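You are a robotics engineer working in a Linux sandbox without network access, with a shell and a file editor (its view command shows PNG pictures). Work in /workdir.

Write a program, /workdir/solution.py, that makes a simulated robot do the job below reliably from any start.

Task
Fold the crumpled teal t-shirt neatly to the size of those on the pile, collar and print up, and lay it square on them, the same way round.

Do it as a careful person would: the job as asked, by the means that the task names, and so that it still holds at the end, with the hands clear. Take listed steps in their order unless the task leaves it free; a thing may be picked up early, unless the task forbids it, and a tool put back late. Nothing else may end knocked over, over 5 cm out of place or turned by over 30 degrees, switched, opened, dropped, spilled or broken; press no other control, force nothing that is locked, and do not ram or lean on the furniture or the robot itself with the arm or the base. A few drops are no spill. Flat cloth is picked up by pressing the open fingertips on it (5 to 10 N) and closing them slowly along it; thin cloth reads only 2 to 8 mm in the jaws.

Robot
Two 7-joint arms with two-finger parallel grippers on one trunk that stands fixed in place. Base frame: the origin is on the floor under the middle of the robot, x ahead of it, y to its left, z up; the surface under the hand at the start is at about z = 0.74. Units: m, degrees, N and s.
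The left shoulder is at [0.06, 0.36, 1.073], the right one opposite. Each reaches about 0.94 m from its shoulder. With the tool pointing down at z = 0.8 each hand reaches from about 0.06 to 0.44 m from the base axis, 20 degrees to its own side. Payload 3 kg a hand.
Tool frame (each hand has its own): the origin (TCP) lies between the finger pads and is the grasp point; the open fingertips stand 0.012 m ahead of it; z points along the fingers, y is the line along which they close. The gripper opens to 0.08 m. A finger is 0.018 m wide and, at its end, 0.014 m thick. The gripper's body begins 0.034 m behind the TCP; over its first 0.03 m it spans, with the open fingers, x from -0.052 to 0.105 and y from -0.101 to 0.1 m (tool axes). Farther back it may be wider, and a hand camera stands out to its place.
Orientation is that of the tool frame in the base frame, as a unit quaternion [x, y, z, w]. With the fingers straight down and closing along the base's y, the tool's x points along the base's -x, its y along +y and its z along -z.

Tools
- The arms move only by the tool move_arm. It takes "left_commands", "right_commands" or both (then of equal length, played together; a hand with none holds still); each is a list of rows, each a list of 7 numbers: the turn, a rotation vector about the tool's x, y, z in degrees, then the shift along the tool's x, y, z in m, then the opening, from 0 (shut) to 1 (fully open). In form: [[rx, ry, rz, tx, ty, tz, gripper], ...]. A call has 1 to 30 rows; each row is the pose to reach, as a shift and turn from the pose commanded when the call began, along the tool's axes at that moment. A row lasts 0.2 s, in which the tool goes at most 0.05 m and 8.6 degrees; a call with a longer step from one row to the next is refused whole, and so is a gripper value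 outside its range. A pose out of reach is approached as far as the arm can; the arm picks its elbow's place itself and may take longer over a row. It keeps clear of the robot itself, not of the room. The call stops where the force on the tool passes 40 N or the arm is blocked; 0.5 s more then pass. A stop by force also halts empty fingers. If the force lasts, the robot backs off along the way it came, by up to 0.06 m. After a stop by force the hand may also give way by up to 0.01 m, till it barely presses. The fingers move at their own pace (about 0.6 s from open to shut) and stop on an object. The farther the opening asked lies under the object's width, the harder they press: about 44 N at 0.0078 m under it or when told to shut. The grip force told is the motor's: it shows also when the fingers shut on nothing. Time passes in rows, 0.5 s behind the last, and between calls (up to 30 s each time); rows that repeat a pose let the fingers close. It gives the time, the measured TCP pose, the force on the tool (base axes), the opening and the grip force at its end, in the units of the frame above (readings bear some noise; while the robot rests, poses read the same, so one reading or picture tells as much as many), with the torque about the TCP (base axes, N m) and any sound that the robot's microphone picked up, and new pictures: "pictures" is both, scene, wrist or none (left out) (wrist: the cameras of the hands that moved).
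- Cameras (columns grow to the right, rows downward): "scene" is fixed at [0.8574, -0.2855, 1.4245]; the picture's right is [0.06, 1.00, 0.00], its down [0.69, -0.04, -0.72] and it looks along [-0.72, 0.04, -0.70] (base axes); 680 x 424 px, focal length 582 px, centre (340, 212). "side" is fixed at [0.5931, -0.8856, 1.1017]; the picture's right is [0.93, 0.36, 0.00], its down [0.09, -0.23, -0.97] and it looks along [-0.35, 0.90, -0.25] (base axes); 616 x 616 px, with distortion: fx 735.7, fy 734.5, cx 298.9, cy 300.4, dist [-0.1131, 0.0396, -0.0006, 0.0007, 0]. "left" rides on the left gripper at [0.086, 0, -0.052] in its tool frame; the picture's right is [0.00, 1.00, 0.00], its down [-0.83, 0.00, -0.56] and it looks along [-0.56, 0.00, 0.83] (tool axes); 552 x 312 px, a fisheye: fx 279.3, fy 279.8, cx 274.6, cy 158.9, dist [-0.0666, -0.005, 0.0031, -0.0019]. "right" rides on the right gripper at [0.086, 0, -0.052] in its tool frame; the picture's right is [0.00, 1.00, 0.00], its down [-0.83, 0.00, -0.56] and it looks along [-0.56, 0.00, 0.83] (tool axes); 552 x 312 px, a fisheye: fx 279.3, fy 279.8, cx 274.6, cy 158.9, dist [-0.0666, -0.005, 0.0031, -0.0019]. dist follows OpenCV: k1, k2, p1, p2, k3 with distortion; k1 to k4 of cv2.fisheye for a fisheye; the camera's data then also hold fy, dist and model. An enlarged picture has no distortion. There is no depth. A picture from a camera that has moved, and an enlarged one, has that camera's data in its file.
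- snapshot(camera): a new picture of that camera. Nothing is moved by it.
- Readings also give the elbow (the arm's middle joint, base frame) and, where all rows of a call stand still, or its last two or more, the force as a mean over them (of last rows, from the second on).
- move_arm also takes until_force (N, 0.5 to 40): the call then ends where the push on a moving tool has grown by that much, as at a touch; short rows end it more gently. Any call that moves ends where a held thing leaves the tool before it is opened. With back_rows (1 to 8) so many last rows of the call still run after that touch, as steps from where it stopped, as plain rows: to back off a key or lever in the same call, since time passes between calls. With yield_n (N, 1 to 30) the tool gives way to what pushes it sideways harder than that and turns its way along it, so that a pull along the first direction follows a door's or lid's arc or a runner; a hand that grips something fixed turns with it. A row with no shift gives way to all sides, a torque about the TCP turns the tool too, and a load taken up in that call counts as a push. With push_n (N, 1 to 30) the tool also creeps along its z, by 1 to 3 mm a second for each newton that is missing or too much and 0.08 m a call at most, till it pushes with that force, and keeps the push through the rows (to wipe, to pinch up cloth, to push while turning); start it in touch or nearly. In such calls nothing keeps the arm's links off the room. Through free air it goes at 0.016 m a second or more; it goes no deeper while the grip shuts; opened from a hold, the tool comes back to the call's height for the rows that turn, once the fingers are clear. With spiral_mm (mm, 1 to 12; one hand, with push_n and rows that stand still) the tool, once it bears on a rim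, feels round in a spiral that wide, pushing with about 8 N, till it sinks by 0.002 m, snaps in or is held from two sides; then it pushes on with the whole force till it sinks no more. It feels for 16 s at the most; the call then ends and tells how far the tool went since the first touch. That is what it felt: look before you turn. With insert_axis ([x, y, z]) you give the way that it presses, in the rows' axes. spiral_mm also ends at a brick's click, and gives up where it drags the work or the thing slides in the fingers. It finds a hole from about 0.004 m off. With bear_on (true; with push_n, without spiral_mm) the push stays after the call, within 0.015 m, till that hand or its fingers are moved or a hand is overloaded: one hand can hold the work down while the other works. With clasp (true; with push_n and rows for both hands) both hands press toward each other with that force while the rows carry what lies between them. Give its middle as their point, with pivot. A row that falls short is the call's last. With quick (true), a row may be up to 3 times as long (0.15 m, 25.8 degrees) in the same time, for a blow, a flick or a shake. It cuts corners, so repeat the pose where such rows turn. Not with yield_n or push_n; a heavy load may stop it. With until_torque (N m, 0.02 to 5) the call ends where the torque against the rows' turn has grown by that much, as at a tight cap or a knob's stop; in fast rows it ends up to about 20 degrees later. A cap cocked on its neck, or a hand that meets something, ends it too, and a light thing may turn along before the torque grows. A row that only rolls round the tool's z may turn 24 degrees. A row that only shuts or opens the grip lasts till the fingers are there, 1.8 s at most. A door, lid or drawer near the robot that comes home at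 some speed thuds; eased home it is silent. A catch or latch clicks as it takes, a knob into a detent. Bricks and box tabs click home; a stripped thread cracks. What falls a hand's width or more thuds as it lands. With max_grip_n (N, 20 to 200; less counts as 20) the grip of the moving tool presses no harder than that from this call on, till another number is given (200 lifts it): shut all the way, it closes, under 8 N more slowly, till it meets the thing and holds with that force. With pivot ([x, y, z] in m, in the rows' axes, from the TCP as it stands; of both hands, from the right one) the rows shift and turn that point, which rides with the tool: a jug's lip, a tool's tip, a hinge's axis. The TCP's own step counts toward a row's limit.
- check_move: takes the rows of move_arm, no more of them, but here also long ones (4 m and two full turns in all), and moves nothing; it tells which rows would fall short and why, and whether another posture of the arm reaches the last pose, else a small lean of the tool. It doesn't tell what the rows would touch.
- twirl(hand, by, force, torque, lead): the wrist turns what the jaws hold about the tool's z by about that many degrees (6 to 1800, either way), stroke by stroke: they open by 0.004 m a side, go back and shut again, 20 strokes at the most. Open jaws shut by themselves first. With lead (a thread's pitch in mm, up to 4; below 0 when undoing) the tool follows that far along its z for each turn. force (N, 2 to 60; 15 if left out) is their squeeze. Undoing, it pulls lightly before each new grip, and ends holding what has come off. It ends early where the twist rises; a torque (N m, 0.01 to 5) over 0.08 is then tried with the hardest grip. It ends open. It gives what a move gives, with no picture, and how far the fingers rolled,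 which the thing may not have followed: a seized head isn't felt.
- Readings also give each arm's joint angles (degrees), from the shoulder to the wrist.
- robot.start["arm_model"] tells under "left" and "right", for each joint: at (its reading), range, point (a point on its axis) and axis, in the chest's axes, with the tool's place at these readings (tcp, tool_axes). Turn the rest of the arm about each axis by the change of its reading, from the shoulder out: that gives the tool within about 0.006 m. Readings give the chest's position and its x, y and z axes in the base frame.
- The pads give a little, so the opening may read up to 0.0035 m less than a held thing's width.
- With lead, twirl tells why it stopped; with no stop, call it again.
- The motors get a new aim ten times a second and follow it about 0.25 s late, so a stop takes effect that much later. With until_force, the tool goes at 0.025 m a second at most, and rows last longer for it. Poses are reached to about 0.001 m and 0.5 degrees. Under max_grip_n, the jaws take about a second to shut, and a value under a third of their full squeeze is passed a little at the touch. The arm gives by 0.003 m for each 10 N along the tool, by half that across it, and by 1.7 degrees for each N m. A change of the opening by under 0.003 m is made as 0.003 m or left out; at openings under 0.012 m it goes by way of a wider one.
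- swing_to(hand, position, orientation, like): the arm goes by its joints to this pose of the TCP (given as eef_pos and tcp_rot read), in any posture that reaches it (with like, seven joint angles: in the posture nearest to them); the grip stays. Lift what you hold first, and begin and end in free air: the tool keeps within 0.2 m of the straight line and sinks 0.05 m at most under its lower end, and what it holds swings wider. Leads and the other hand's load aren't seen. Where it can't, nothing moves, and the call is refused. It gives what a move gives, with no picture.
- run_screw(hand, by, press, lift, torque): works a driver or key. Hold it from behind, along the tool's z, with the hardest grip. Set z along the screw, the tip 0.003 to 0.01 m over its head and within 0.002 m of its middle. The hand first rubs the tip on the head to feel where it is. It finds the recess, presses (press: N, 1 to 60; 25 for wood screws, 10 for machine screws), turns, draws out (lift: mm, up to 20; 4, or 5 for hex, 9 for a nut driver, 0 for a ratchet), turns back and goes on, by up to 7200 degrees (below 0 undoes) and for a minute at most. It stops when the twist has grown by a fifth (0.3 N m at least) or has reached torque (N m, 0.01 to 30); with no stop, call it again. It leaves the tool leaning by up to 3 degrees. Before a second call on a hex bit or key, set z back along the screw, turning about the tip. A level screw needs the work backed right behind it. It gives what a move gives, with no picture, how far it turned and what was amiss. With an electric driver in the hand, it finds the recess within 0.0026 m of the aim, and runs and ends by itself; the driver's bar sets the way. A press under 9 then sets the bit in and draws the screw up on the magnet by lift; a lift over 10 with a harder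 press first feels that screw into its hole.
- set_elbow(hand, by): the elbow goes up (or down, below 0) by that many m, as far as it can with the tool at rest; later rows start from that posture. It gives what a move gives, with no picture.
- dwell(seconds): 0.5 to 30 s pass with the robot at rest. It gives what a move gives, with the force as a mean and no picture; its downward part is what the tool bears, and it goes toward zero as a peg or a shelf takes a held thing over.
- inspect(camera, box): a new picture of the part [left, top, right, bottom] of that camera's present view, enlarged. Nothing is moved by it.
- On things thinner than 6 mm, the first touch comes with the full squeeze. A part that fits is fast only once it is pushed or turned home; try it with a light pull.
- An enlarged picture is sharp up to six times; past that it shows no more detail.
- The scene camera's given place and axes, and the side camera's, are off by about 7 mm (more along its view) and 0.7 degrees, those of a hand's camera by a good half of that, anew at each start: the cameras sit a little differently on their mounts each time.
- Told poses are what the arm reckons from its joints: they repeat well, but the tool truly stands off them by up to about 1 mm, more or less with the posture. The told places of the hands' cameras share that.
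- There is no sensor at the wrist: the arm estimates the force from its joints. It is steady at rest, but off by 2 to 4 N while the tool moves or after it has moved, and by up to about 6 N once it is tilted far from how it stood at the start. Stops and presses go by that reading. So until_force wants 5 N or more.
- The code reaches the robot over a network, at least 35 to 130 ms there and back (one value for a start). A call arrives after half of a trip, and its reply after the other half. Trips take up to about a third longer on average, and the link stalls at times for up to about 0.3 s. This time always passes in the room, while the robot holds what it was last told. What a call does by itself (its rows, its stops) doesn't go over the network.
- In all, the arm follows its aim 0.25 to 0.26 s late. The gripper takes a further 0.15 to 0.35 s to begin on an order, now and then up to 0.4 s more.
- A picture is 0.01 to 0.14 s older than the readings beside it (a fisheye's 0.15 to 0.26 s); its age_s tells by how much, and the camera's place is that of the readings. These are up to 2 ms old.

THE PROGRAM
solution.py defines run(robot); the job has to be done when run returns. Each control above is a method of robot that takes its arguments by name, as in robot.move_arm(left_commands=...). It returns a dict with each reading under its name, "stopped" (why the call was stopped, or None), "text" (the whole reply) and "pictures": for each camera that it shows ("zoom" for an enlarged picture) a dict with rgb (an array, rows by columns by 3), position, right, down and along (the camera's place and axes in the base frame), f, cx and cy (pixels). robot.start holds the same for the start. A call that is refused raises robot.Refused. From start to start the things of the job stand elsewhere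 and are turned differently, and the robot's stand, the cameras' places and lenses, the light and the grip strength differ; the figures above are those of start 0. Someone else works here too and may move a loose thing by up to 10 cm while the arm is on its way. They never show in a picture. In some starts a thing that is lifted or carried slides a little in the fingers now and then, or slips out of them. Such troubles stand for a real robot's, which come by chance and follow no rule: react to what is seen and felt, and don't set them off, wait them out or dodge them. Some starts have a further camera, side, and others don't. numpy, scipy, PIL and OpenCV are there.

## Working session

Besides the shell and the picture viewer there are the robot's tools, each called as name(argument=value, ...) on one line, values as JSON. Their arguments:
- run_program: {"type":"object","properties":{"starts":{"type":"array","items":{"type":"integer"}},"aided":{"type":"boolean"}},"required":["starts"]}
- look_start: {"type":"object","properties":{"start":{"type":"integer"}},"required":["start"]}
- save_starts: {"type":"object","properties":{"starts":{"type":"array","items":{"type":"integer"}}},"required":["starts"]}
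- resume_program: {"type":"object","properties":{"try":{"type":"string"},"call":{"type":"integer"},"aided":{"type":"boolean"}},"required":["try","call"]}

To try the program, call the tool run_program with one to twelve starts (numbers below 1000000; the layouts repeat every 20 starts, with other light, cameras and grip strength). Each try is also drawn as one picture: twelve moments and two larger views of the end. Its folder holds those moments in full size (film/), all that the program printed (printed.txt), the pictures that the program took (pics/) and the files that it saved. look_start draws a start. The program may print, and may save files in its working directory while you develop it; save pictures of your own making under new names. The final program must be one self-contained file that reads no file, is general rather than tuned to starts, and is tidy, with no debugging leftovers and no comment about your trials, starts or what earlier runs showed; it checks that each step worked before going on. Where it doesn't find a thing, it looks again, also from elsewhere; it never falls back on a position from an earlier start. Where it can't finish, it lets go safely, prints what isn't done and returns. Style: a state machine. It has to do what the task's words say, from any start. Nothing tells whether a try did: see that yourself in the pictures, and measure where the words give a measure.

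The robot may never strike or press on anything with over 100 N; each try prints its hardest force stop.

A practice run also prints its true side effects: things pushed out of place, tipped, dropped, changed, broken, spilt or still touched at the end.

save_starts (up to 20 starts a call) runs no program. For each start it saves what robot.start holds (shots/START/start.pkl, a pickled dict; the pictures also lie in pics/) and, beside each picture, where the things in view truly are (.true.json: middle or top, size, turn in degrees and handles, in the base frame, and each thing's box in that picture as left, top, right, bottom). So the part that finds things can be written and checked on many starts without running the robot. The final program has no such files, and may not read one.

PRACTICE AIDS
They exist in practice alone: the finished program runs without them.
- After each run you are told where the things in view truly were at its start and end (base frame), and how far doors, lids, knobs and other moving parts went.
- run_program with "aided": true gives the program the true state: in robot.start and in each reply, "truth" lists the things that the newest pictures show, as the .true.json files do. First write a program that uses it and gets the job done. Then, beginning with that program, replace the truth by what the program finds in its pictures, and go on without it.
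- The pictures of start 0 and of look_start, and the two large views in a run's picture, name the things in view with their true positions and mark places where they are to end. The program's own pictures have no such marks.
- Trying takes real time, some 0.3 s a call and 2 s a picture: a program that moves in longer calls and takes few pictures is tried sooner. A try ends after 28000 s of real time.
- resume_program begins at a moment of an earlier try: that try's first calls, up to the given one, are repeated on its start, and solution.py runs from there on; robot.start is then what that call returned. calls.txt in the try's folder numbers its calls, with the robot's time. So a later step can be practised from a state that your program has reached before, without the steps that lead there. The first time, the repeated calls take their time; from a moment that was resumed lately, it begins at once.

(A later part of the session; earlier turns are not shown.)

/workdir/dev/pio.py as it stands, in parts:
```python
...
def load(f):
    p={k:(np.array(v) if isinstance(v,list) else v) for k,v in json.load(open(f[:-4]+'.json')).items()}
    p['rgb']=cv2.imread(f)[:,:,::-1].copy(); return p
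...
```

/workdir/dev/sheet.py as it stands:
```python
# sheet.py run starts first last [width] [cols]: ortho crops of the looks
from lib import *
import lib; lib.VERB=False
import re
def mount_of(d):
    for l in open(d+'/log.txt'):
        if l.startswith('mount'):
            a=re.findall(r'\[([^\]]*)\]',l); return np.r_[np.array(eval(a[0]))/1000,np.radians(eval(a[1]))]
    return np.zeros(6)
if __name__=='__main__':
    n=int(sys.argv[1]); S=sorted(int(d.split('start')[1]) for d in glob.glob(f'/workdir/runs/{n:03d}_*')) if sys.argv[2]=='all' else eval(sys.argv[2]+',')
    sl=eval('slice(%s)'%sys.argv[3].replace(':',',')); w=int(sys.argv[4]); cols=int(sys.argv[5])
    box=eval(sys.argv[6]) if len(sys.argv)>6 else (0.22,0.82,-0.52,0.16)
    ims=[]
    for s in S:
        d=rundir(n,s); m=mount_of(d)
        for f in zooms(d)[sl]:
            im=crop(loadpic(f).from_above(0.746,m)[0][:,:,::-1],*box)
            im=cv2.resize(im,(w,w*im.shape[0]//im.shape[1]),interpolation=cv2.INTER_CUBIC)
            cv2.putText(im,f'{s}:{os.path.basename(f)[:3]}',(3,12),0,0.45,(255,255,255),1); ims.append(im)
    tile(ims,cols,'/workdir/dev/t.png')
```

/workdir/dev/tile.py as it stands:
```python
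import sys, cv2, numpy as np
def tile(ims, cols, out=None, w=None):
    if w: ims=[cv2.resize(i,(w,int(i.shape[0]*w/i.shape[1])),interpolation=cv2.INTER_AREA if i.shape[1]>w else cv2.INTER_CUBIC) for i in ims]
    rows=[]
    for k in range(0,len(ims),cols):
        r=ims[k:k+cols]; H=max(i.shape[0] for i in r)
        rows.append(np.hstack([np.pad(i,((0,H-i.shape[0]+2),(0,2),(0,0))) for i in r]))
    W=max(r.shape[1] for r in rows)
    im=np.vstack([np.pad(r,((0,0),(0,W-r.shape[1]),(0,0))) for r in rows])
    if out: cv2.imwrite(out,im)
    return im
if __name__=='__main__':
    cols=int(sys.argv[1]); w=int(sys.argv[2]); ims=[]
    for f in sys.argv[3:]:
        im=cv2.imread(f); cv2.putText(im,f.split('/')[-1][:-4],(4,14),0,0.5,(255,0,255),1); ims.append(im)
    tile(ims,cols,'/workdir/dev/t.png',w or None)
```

```bash
cd /workdir; cat dev/summ.py dev/pick.py dev/lib.py; ls runs | tail -40; ls runs/024_start0 runs/024_start0/film
```

```text
import sys,glob,re
n=int(sys.argv[1]); pat=sys.argv[2] if len(sys.argv)>2 else 'XXX'
for d in sorted(glob.glob(f'/workdir/runs/{n:03d}_*'),key=lambda d:int(d.split('start')[1])):
    o=[]; call=0
    for l in open(d+'/log.txt'):
        l=l.rstrip(); m=re.match(r'\s+\[(\d+)\]',l)
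        if m: call=m.group(1)
        if l.startswith('lay '): o.append(l.split()[1])
        elif l.startswith('== ') and l[3:] not in('assess','lay','survey','park_tub'): o.append(l[3:]+'@'+str(call))
        elif l.startswith('variant'): o.append('v'+l[8:])
        elif l.startswith(('SETB','Trace')): o.append('!'+l[8:50]+'@'+str(call))
        elif 'stopped' in l: o.append('<'+re.sub(r'.*stopped in row \d+ ','',l)[:45]+'>')
        elif re.match(pat,l): o.append('{'+l+'}')
    print(d.split('start')[1]+':',' '.join(o))
# pick.py run regex(before|after state) w cols [box]: looks that follow given log lines
from lib import *
import lib; lib.VERB=False
from sheet import mount_of
import re
def looks(d):
    """[(file, last step before, first step after)]"""
    Z=zooms(d); out=[]; last=''; k=0
    for l in open(d+'/log.txt'):
        step=l.split()[1] if l.startswith('lay ') else l[3:].strip() if l.startswith('== ') and l[3:].strip() not in('assess','lay') else None
        if l.startswith('SETB'): step='SETBACK'
        if step:
            if out and out[-1][2] is None: out[-1][2]=step
            if not l.startswith('== ') or step=='streak': last=step
            if l.startswith('== '): cur=step
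        if l.startswith(('fold ','half ','tow ')): last=cur
        if '] inspect' in l:
            if k<len(Z): out.append([Z[k],last,None])
            k+=1
    return out
if __name__=='__main__':
    n=int(sys.argv[1]); w=int(sys.argv[3]); cols=int(sys.argv[4]); box=eval(sys.argv[5]) if len(sys.argv)>5 else (0.25,0.82,-0.46,0.10)
    z=float(sys.argv[6]) if len(sys.argv)>6 else 0.746
    ims=[]
    for d in sorted(glob.glob(f'/workdir/runs/{n:03d}_*'),key=lambda d:int(d.split('start')[1])):
        m=mount_of(d); s=d.split('start')[1]
        for f,a,b in looks(d):
            if re.search(sys.argv[2],f'{s}:{a}>{b}'):
                P=loadpic(f); q=(box[3]-box[2])/w
                g=np.stack(np.meshgrid(np.arange(box[0],box[1],q),np.arange(box[2],box[3],q),indexing='ij'),-1)
                uv=P.pixels(g,z,m).astype(np.float32); im=cv2.remap(P.data['rgb'][:,:,::-1],uv[...,0],uv[...,1],cv2.INTER_CUBIC).copy()
                cv2.putText(im,f'{s}:{os.path.basename(f)[:3]} {a}>{b}',(3,12),0,0.42,(255,255,255),1); ims.append(im)
    tile(ims[:int(os.environ.get('N',48))],cols,'/workdir/dev/t.png')
import sys, os, json, glob, numpy as np, cv2
sys.path.insert(0,'/workdir/dev')
from tile import tile
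_cwd=os.getcwd(); os.chdir('/tmp')
exec(''.join(open(f).read() for f in sorted(glob.glob('/workdir/src/p*.py'))))
os.chdir(_cwd)
def log(*a):
    if VERB: print(*[np.round(v,3).tolist() if isinstance(v,(np.ndarray,float)) else v for v in a])
VERB=True
def loadpic(f):
    p={k:(np.array(v) if isinstance(v,list) else v) for k,v in json.load(open(f[:-4]+'.json')).items()}
    p['rgb']=cv2.imread(f)[:,:,::-1].copy()
    yaw=heading(p['right'])-90
    return Picture(p,tool(yaw,-28))
def zooms(run): return sorted(glob.glob(run+'/pics/*zoom.png'))
def rundir(n,s): return f'/workdir/runs/{n:03d}_start{s}'
def px(xy): return tuple(int(round(v)) for v in cell(xy)[::-1])
def crop(im,x0,x1,y0,y1):
    a,b=cell([x0,y0]).astype(int),cell([x1,y1]).astype(int); return np.ascontiguousarray(im[a[0]:b[0],a[1]:b[1]])
021_start16
021_start17
021_start18
021_start19
022_start0
022_start12
022_start13
022_start14
022_start16
022_start18
022_start19
022_start2
022_start3
022_start6
022_start8
022_start9
023_start0
023_start12
023_start13
023_start14
023_start16
023_start18
023_start19
023_start2
023_start3
023_start6
023_start8
023_start9
024_start0
024_start12
024_start13
024_start14
024_start16
024_start18
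024_start19
024_start2
024_start3
024_start6
024_start8
024_start9
runs/024_start0:
calls.txt
film
film.png
log.txt
pics
printed.txt
solution.py

runs/024_start0/film:
00_0s.png
01_18s.png
02_46s.png
03_66s.png
04_87s.png
05_113s.png
06_137s.png
07_175s.png
08_207s.png
09_245s.png
10_304s.png
11_352s.png
```

```bash
cd /workdir; python3 dev/summ.py 024 'xxxx'
```

```text
0: v0 streak@23 tips hem fold_left@71 fold_right@82 !swing_to was refused: it found no way ther@88 streak@93 streak@107 streak@121 streak@135 streak@149 streak@163 streak@177
2: v0 streak@23 streak@37 tips shoulders streak@87 streak@101 tips shoulders streak@149 streak@163 streak@177
3: v2 streak@23 tips hem fold_left@72 fold_right@83 !swing_to was refused: it found no way ther@89 streak@94 streak@108 streak@122 streak@136 tips streak@167 tips
6: v0 streak@23 tips hem fold_left@71 fold_right@82 fold_half@98 !a hand did not get down to the cloth@106 streak@112 tips streak@143 streak@157 streak@171 streak@185 tips
8: v1 streak@23 tips streak@54 streak@68 tips streak@99 tips shoulders streak@147 tips hem
9: v0 streak@23 tips shoulders hem fold_left@88 fold_right@99 !swing_to was refused: it found no way ther@105 streak@110 streak@124 streak@138 tips streak@169 tips
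12: v2 streak@23 tips hem streak@71 streak@85 tips streak@116 tips shoulders streak@164 tips
13: v1 streak@23 tips hem streak@71 streak@84 streak@98 streak@112 streak@126 tips streak@157 tips
14: v0 streak@23 tips streak@54 tips shoulders hem fold_left@119 fold_right@130 !swing_to was refused: it found no way ther@136 streak@141 streak@155 tips shoulders
16: v3 streak@23 tips streak@54 tips shoulders hem hem hem hem fold_left@170 fold_right@181 !swing_to was refused: it found no way ther@187 streak@192
18: v3 streak@23 tips hem streak@71 streak@84 streak@98 tips hem fold_left@146 fold_right@157 !swing_to was refused: it found no way ther@163 streak@168 tips
19: v0 streak@23 tips streak@54 tips shoulders hem <(left hand): the held thing left the tool; th> !it slipped out of the fingers@111 streak@118 streak@132 tips streak@163 tips
```

```bash
cd /workdir/dev; python3 pick.py 24 ':(hem|shoulders)>' 260 6
```

```text
(no output)
```

View /workdir/dev/t.png

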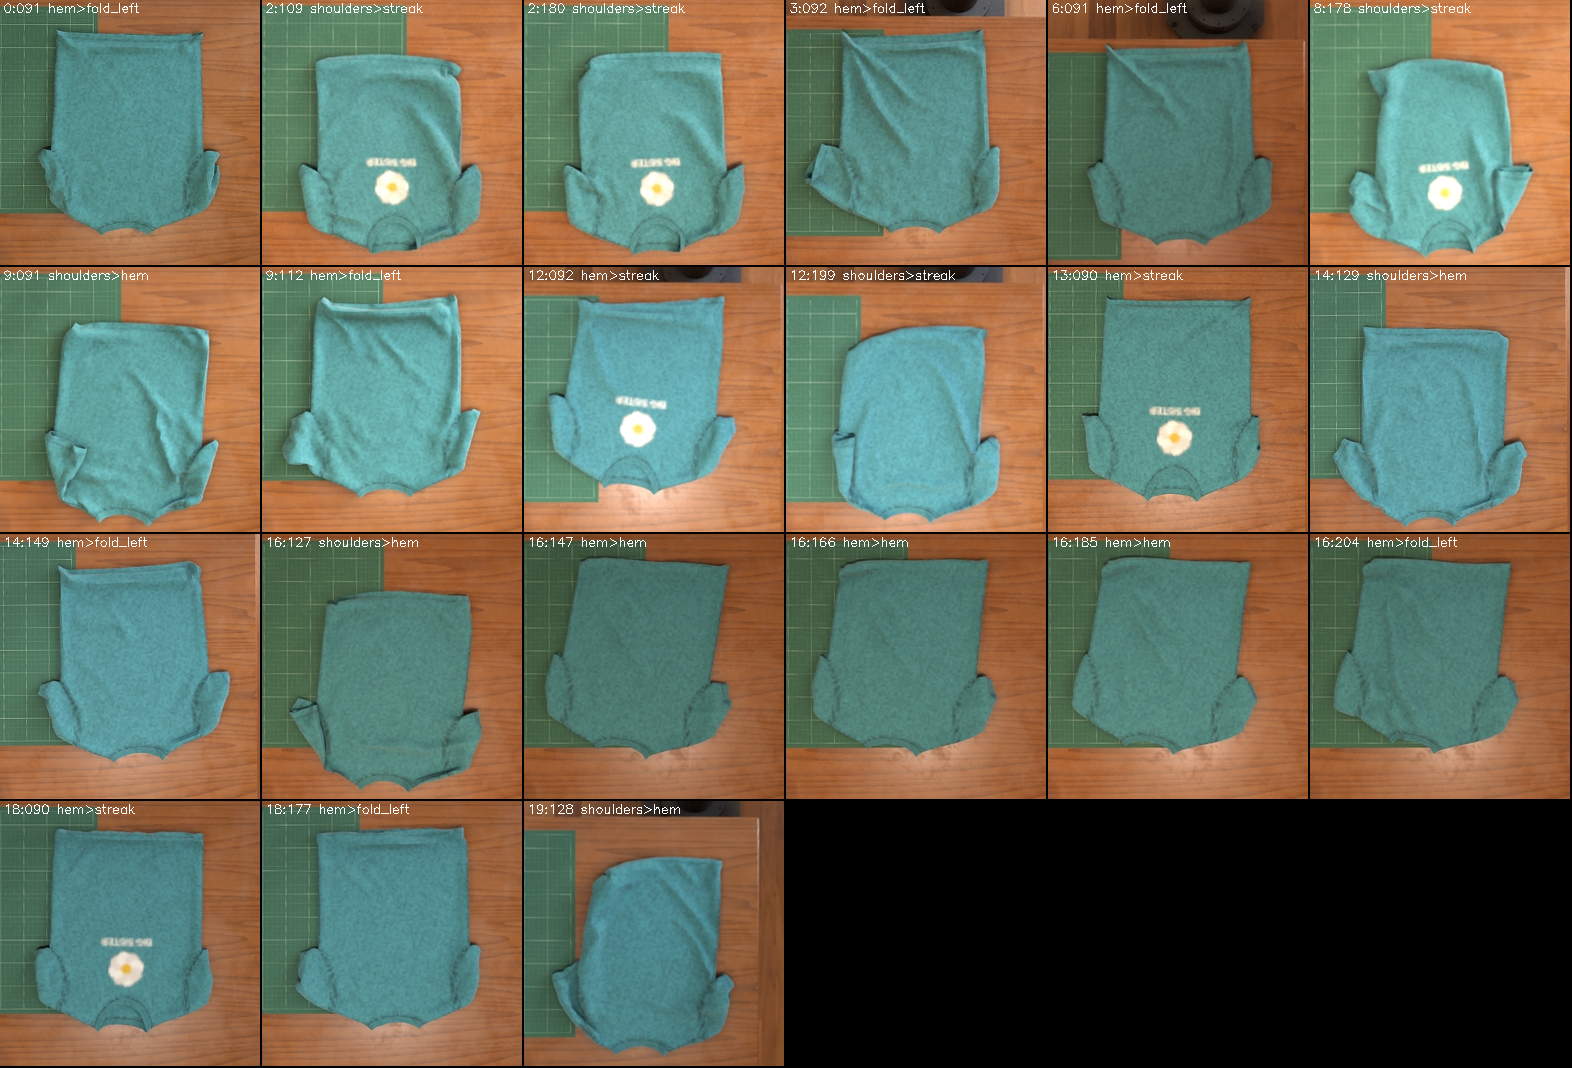

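```bash
cd /workdir; sed -n 68,73p runs/024_start18/calls.txt | cut -c1-150; grep -n -E '\[(69|70|71|72)\]' runs/024_start18/log.txt | cut -c1-150; grep -E '^(mount|hem_x|pile|tub)' runs/024_start18/log.txt; cat dev/sheet.py | head -20; for d in runs/021_*; do echo -n "$(basename $d | sed s/021_start//):$(grep -h hem_x $d/log.txt | cut -d' ' -f2) "; done; for d in runs/024_*; do echo -n "$(basename $d | sed s/024_start//):$(grep -h hem_x $d/log.txt | cut -d' ' -f2) "; done; ls runs | grep -E '^01[89]'; head -5 runs/019*/calls.txt | cut -c1-200
```

```text
68 129.4 s swing_to
69 132.1 s swing_to
70 133.2 s dwell
71 133.3 s inspect
72 137.3 s swing_to
73 138.8 s move_arm
99:   [69] swing_to 2s t=132.1  r:[0.419, -0.185, 1.284] F[0, -1, 0] w36.0
100:   [70] dwell 1s t=133.2 
101:   [71] inspect 1s t=133.2 
107:   [72] swing_to 3s t=137.3  r:[0.654, -0.024, 0.91] F[-1, -2, 1] w36.0
mount [-3.336, 0.577, -0.751] [0.325, 0.444, -0.168] [189, 63] 0.773
hem_x 0.315
pile [0.461, -0.741] -3.136 0.216 0.188 tub [0.636, -0.018] 9.66 0.285 0.241
tub [0.634, -0.006] 9.462 0.286 0.217
# sheet.py run starts first last [width] [cols]: ortho crops of the looks
from lib import *
import lib; lib.VERB=False
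import re
def mount_of(d):
    for l in open(d+'/log.txt'):
        if l.startswith('mount'):
            a=re.findall(r'\[([^\]]*)\]',l); return np.r_[np.array(eval(a[0]))/1000,np.radians(eval(a[1]))]
    return np.zeros(6)
if __name__=='__main__':
    n=int(sys.argv[1]); S=sorted(int(d.split('start')[1]) for d in glob.glob(f'/workdir/runs/{n:03d}_*')) if sys.argv[2]=='all' else eval(sys.argv[2]+',')
    sl=eval('slice(%s)'%sys.argv[3].replace(':',',')); w=int(sys.argv[4]); cols=int(sys.argv[5])
    box=eval(sys.argv[6]) if len(sys.argv)>6 else (0.22,0.82,-0.52,0.16)
    ims=[]
    for s in S:
        d=rundir(n,s); m=mount_of(d)
        for f in zooms(d)[sl]:
            im=crop(loadpic(f).from_above(0.746,m)[0][:,:,::-1],*box)
            im=cv2.resize(im,(w,w*im.shape[0]//im.shape[1]),interpolation=cv2.INTER_CUBIC)
            cv2.putText(im,f'{s}:{os.path.basename(f)[:3]}',(3,12),0,0.45,(255,255,255),1); ims.append(im)
12: 13: 14: 15: 16: 17: 18: 19: 0:0.315 12:0.315 13:0.315 14:0.315 16:0.315 18:0.315 19:0.315 2:0.315 3:0.315 6:0.342 8:0.315 9:0.315 018_start0
019_start0
1 2.2 s move_arm
2 5.2 s move_arm
3 5.2 s inspect
4 8.6 s move_arm
5 10.2 s move_arm
```

```bash
cd /workdir; tail -60 runs/019*/solution.py | cut -c1-220
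```

```text
def pinch(R, picks, force=7, op=0.8, z0=0.770, pics=None):
    """picks: hand -> (xy, rot)"""
    R.fast(**{h: [([p[0], p[1], 0.86], o, op), ([p[0], p[1], 0.80],)] for h, (p, o) in picks.items()})
    r0 = R.go(**{h: [([p[0], p[1], z0],)] for h, (p, o) in picks.items()}, step=0.015)
    z = {h: 0.757 for h in picks}
    for k in range(4):
        r = R.go(**{h: [([*picks[h][0], z[h]],)] for h in picks}, step=0.007)
        f = {h: r[h + "_force"][2] - r0[h + "_force"][2] for h in picks}
        if all(v > force - 2.5 for v in f.values()): break
        for h in picks: z[h] -= min(0.0025, max(0, (force - f[h]) / 3000))
    if pics:
        for h in picks: R.snap(h)
    r = R.go(**{h: [(None, None, 0, 1)] for h in picks}, pictures=pics)
    return all(r[h + "_width"] > 0.0008 for h in picks)
def release(R, hands, op=0.5):
    R.go(**{h: [(None, None, op)] for h in hands})

def swing2(R, h, p, rot, out):
    x = rot.apply([0, 1, 0]); az = azim(h, p)
    rel = np.degrees(np.arctan2(-x[0], x[1])) - az
    j7 = rel if h == "left" else -rel
    j7 = (j7 + 225) % 360 - 225
    like = [(-az if h == "left" else az) - out, 25, out * 1.2, 115, -out * 0.7, 55, j7 + out * 0.6]
    r = R.call("swing_to", hand=h, position=list(map(float, p)), orientation=rot.as_quat().tolist(), like=list(map(float, like)))
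    log("   joints", r[h + "_joint angles"], r[h + "_elbow"]); R.sync(h)

def arcs(R, grips, line, n=12, hf=0.75, zend=0.768, extra=0.0):
    """grips: hand -> xy; line: (point, normal)"""
    tr = {}
    for h, p in grips.items():
        d = (p - line[0]) @ line[1]
        t = []
        for k in range(1, n + 1):
            a = np.pi * k / n
            q = p - line[1] * (d + extra / 2) * (1 - np.cos(a))
            t.append((np.array([*q, 0.755 + (zend - 0.755) * k / n + hf * abs(d) * np.sin(a)]), R.rot[h], 0.0))
        tr[h] = t
    return tr

def peek(R):
    R.fast(right=[([R.pos["right"][0], R.pos["right"][1], 0.92],), ([0.47, -0.78, 1.15], ori(0, -28), 1.0)])
    R.call("inspect", camera="right", box=[156, 10, 396, 250])
def run(robot):
    R = Rig(robot)
    b = np.array([0.512, -0.095])
    R.fast(left=[([0.40, 0.30, 1.1],)])
    swing2(R, "right", [*b, 0.92], ori(180, 0, 6), 0)
    if not pinch(R, {"right": (b, ori(180, 0, 6))}, op=0.7, pics="wrist"): return
    p = b.copy(); w = []
    n = 24; L = 0.135; phi = np.radians(72)
    for k in range(n):
        th = np.pi * (k + 0.5) / n
        d = np.pi / 2 - th - phi
        p = p + np.pi / n * L / np.sin(phi) * np.array([np.cos(d), np.sin(d)])
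        w.append(([*p, 0.762 + min(k + 1, 4) * 0.004], ori(180 - 180 * (k + 1) / n, 0, 6 + min(k, 10))))
    R.go(right=w, pictures="both")
    R.go(right=[([0.55, -0.44, 0.79], ori(-10, 0, 20)), ([0.50, -0.54, 0.82], ori(0, 0, 20))], step=0.035, pictures="wrist")
    R.go(right=[([0.492, -0.62, 0.865],), ([0.492, -0.72, 0.87],), ([0.492, -0.80, 0.845],), ([0.492, -0.845, 0.822],)], step=0.03, pictures="wrist")
    release(R, ["right"], 0.6)
    peek(R)
```

```bash
cd /workdir; python3 - <<'E'
import json,glob
f=sorted(glob.glob('shots/0/pics/*scene*.true.json')+glob.glob('shots/0/*scene*.true.json'))
print(f); print(open(f[0]).read()[:1500])
E
```

```text
['shots/0/pics/000_scene.true.json']
{"time_s": 0.0, "things": [{"name": "teal t-shirt", "centre": [0.447, -0.359, 0.772], "corners": [[0.349, -0.315, 0.742], [0.518, -0.458, 0.744], [0.548, -0.41, 0.744], [0.4, -0.242, 0.748]], "top_z": 0.851, "own_corners": [[0.526, -0.354, 0.741], [0.454, -0.363, 0.741], [0.398, -0.261, 0.741], [0.502, -0.436, 0.741]], "lies_open": 0.2, "neck": [0.363, -0.337, 0.745], "box": [185, 288, 356, 424]}, {"name": "washing tub", "centre": [0.595, -0.02, 0.775], "size": [0.285, 0.215, 0.07], "yaw": 17.0, "tilt": 0, "foot_top_z": [0.74, 0.81], "box": [428, 307, 677, 424]}]}
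```

```bash
cd /workdir; python3 - <<'E'
import json,glob
for s in range(20):
    o={}
    for f in glob.glob(f'shots/{s}/pics/*.true.json'):
        for t in json.load(open(f))['things']:
            if 'own_corners' not in t and 'tub' not in t['name']: o[t['name']]=(t['centre'][:2],t.get('yaw'))
    print(s,o)
E
grep -H '^pile' runs/02[14]_*/log.txt | sed 's/runs.//; s/.log.txt:pile//; s/tub.*//' | sort -u -t_ -k2,2V | head -30
```

```text
0 {}
1 {'folded t-shirt': ([0.428, -0.761], -88.0), 'pile board': ([0.421, -0.763], -87.0)}
2 {'folded t-shirt': ([0.473, -0.676], -93.0), 'pile board': ([0.468, -0.673], -92.0)}
3 {'folded t-shirt': ([0.481, -0.754], -116.0), 'pile board': ([0.478, -0.757], -115.0)}
4 {'folded t-shirt': ([0.473, -0.751], -96.0)}
5 {'folded t-shirt': ([0.564, -0.808], -92.0)}
6 {}
7 {'folded t-shirt': ([0.529, -0.685], -83.0), 'pile board': ([0.523, -0.691], -82.0)}
8 {'folded t-shirt': ([0.483, -0.699], -61.0), 'pile board': ([0.479, -0.698], -60.0)}
9 {'folded t-shirt': ([0.509, -0.729], -69.0), 'pile board': ([0.505, -0.73], -68.0)}
10 {'folded t-shirt': ([0.475, -0.755], -78.0), 'pile board': ([0.47, -0.762], -76.0)}
11 {'folded t-shirt': ([0.511, -0.73], -90.0), 'pile board': ([0.506, -0.731], -89.0)}
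12 {}
13 {}
14 {}
15 {'folded t-shirt': ([0.47, -0.697], -114.0), 'pile board': ([0.467, -0.698], -112.0)}
16 {'folded t-shirt': ([0.477, -0.703], -89.0), 'pile board': ([0.47, -0.705], -87.0)}
17 {'folded t-shirt': ([0.47, -0.764], -85.0), 'pile board': ([0.463, -0.768], -84.0)}
18 {'folded t-shirt': ([0.471, -0.748], -95.0), 'pile board': ([0.466, -0.744], -94.0)}
19 {}
024_start0 [0.487, -0.771] 0.735 0.215 0.189 
024_start2 [0.46, -0.669] -1.219 0.214 0.183 
024_start3 [0.472, -0.749] -24.228 0.214 0.188 
024_start6 [0.593, -0.811] -1.169 0.212 0.191 
024_start8 [0.48, -0.695] 31.608 0.221 0.182 
024_start9 [0.504, -0.728] 22.906 0.218 0.186 
024_start12 [0.442, -0.822] 6.254 0.219 0.192 
024_start13 [0.481, -0.822] 10.305 0.219 0.19 
024_start14 [0.492, -0.781] -11.889 0.211 0.188 
024_start16 [0.468, -0.701] 3.668 0.217 0.184 
024_start18 [0.461, -0.741] -3.136 0.216 0.188 
024_start19 [0.506, -0.871] 2.175 0.216 0.196 
```

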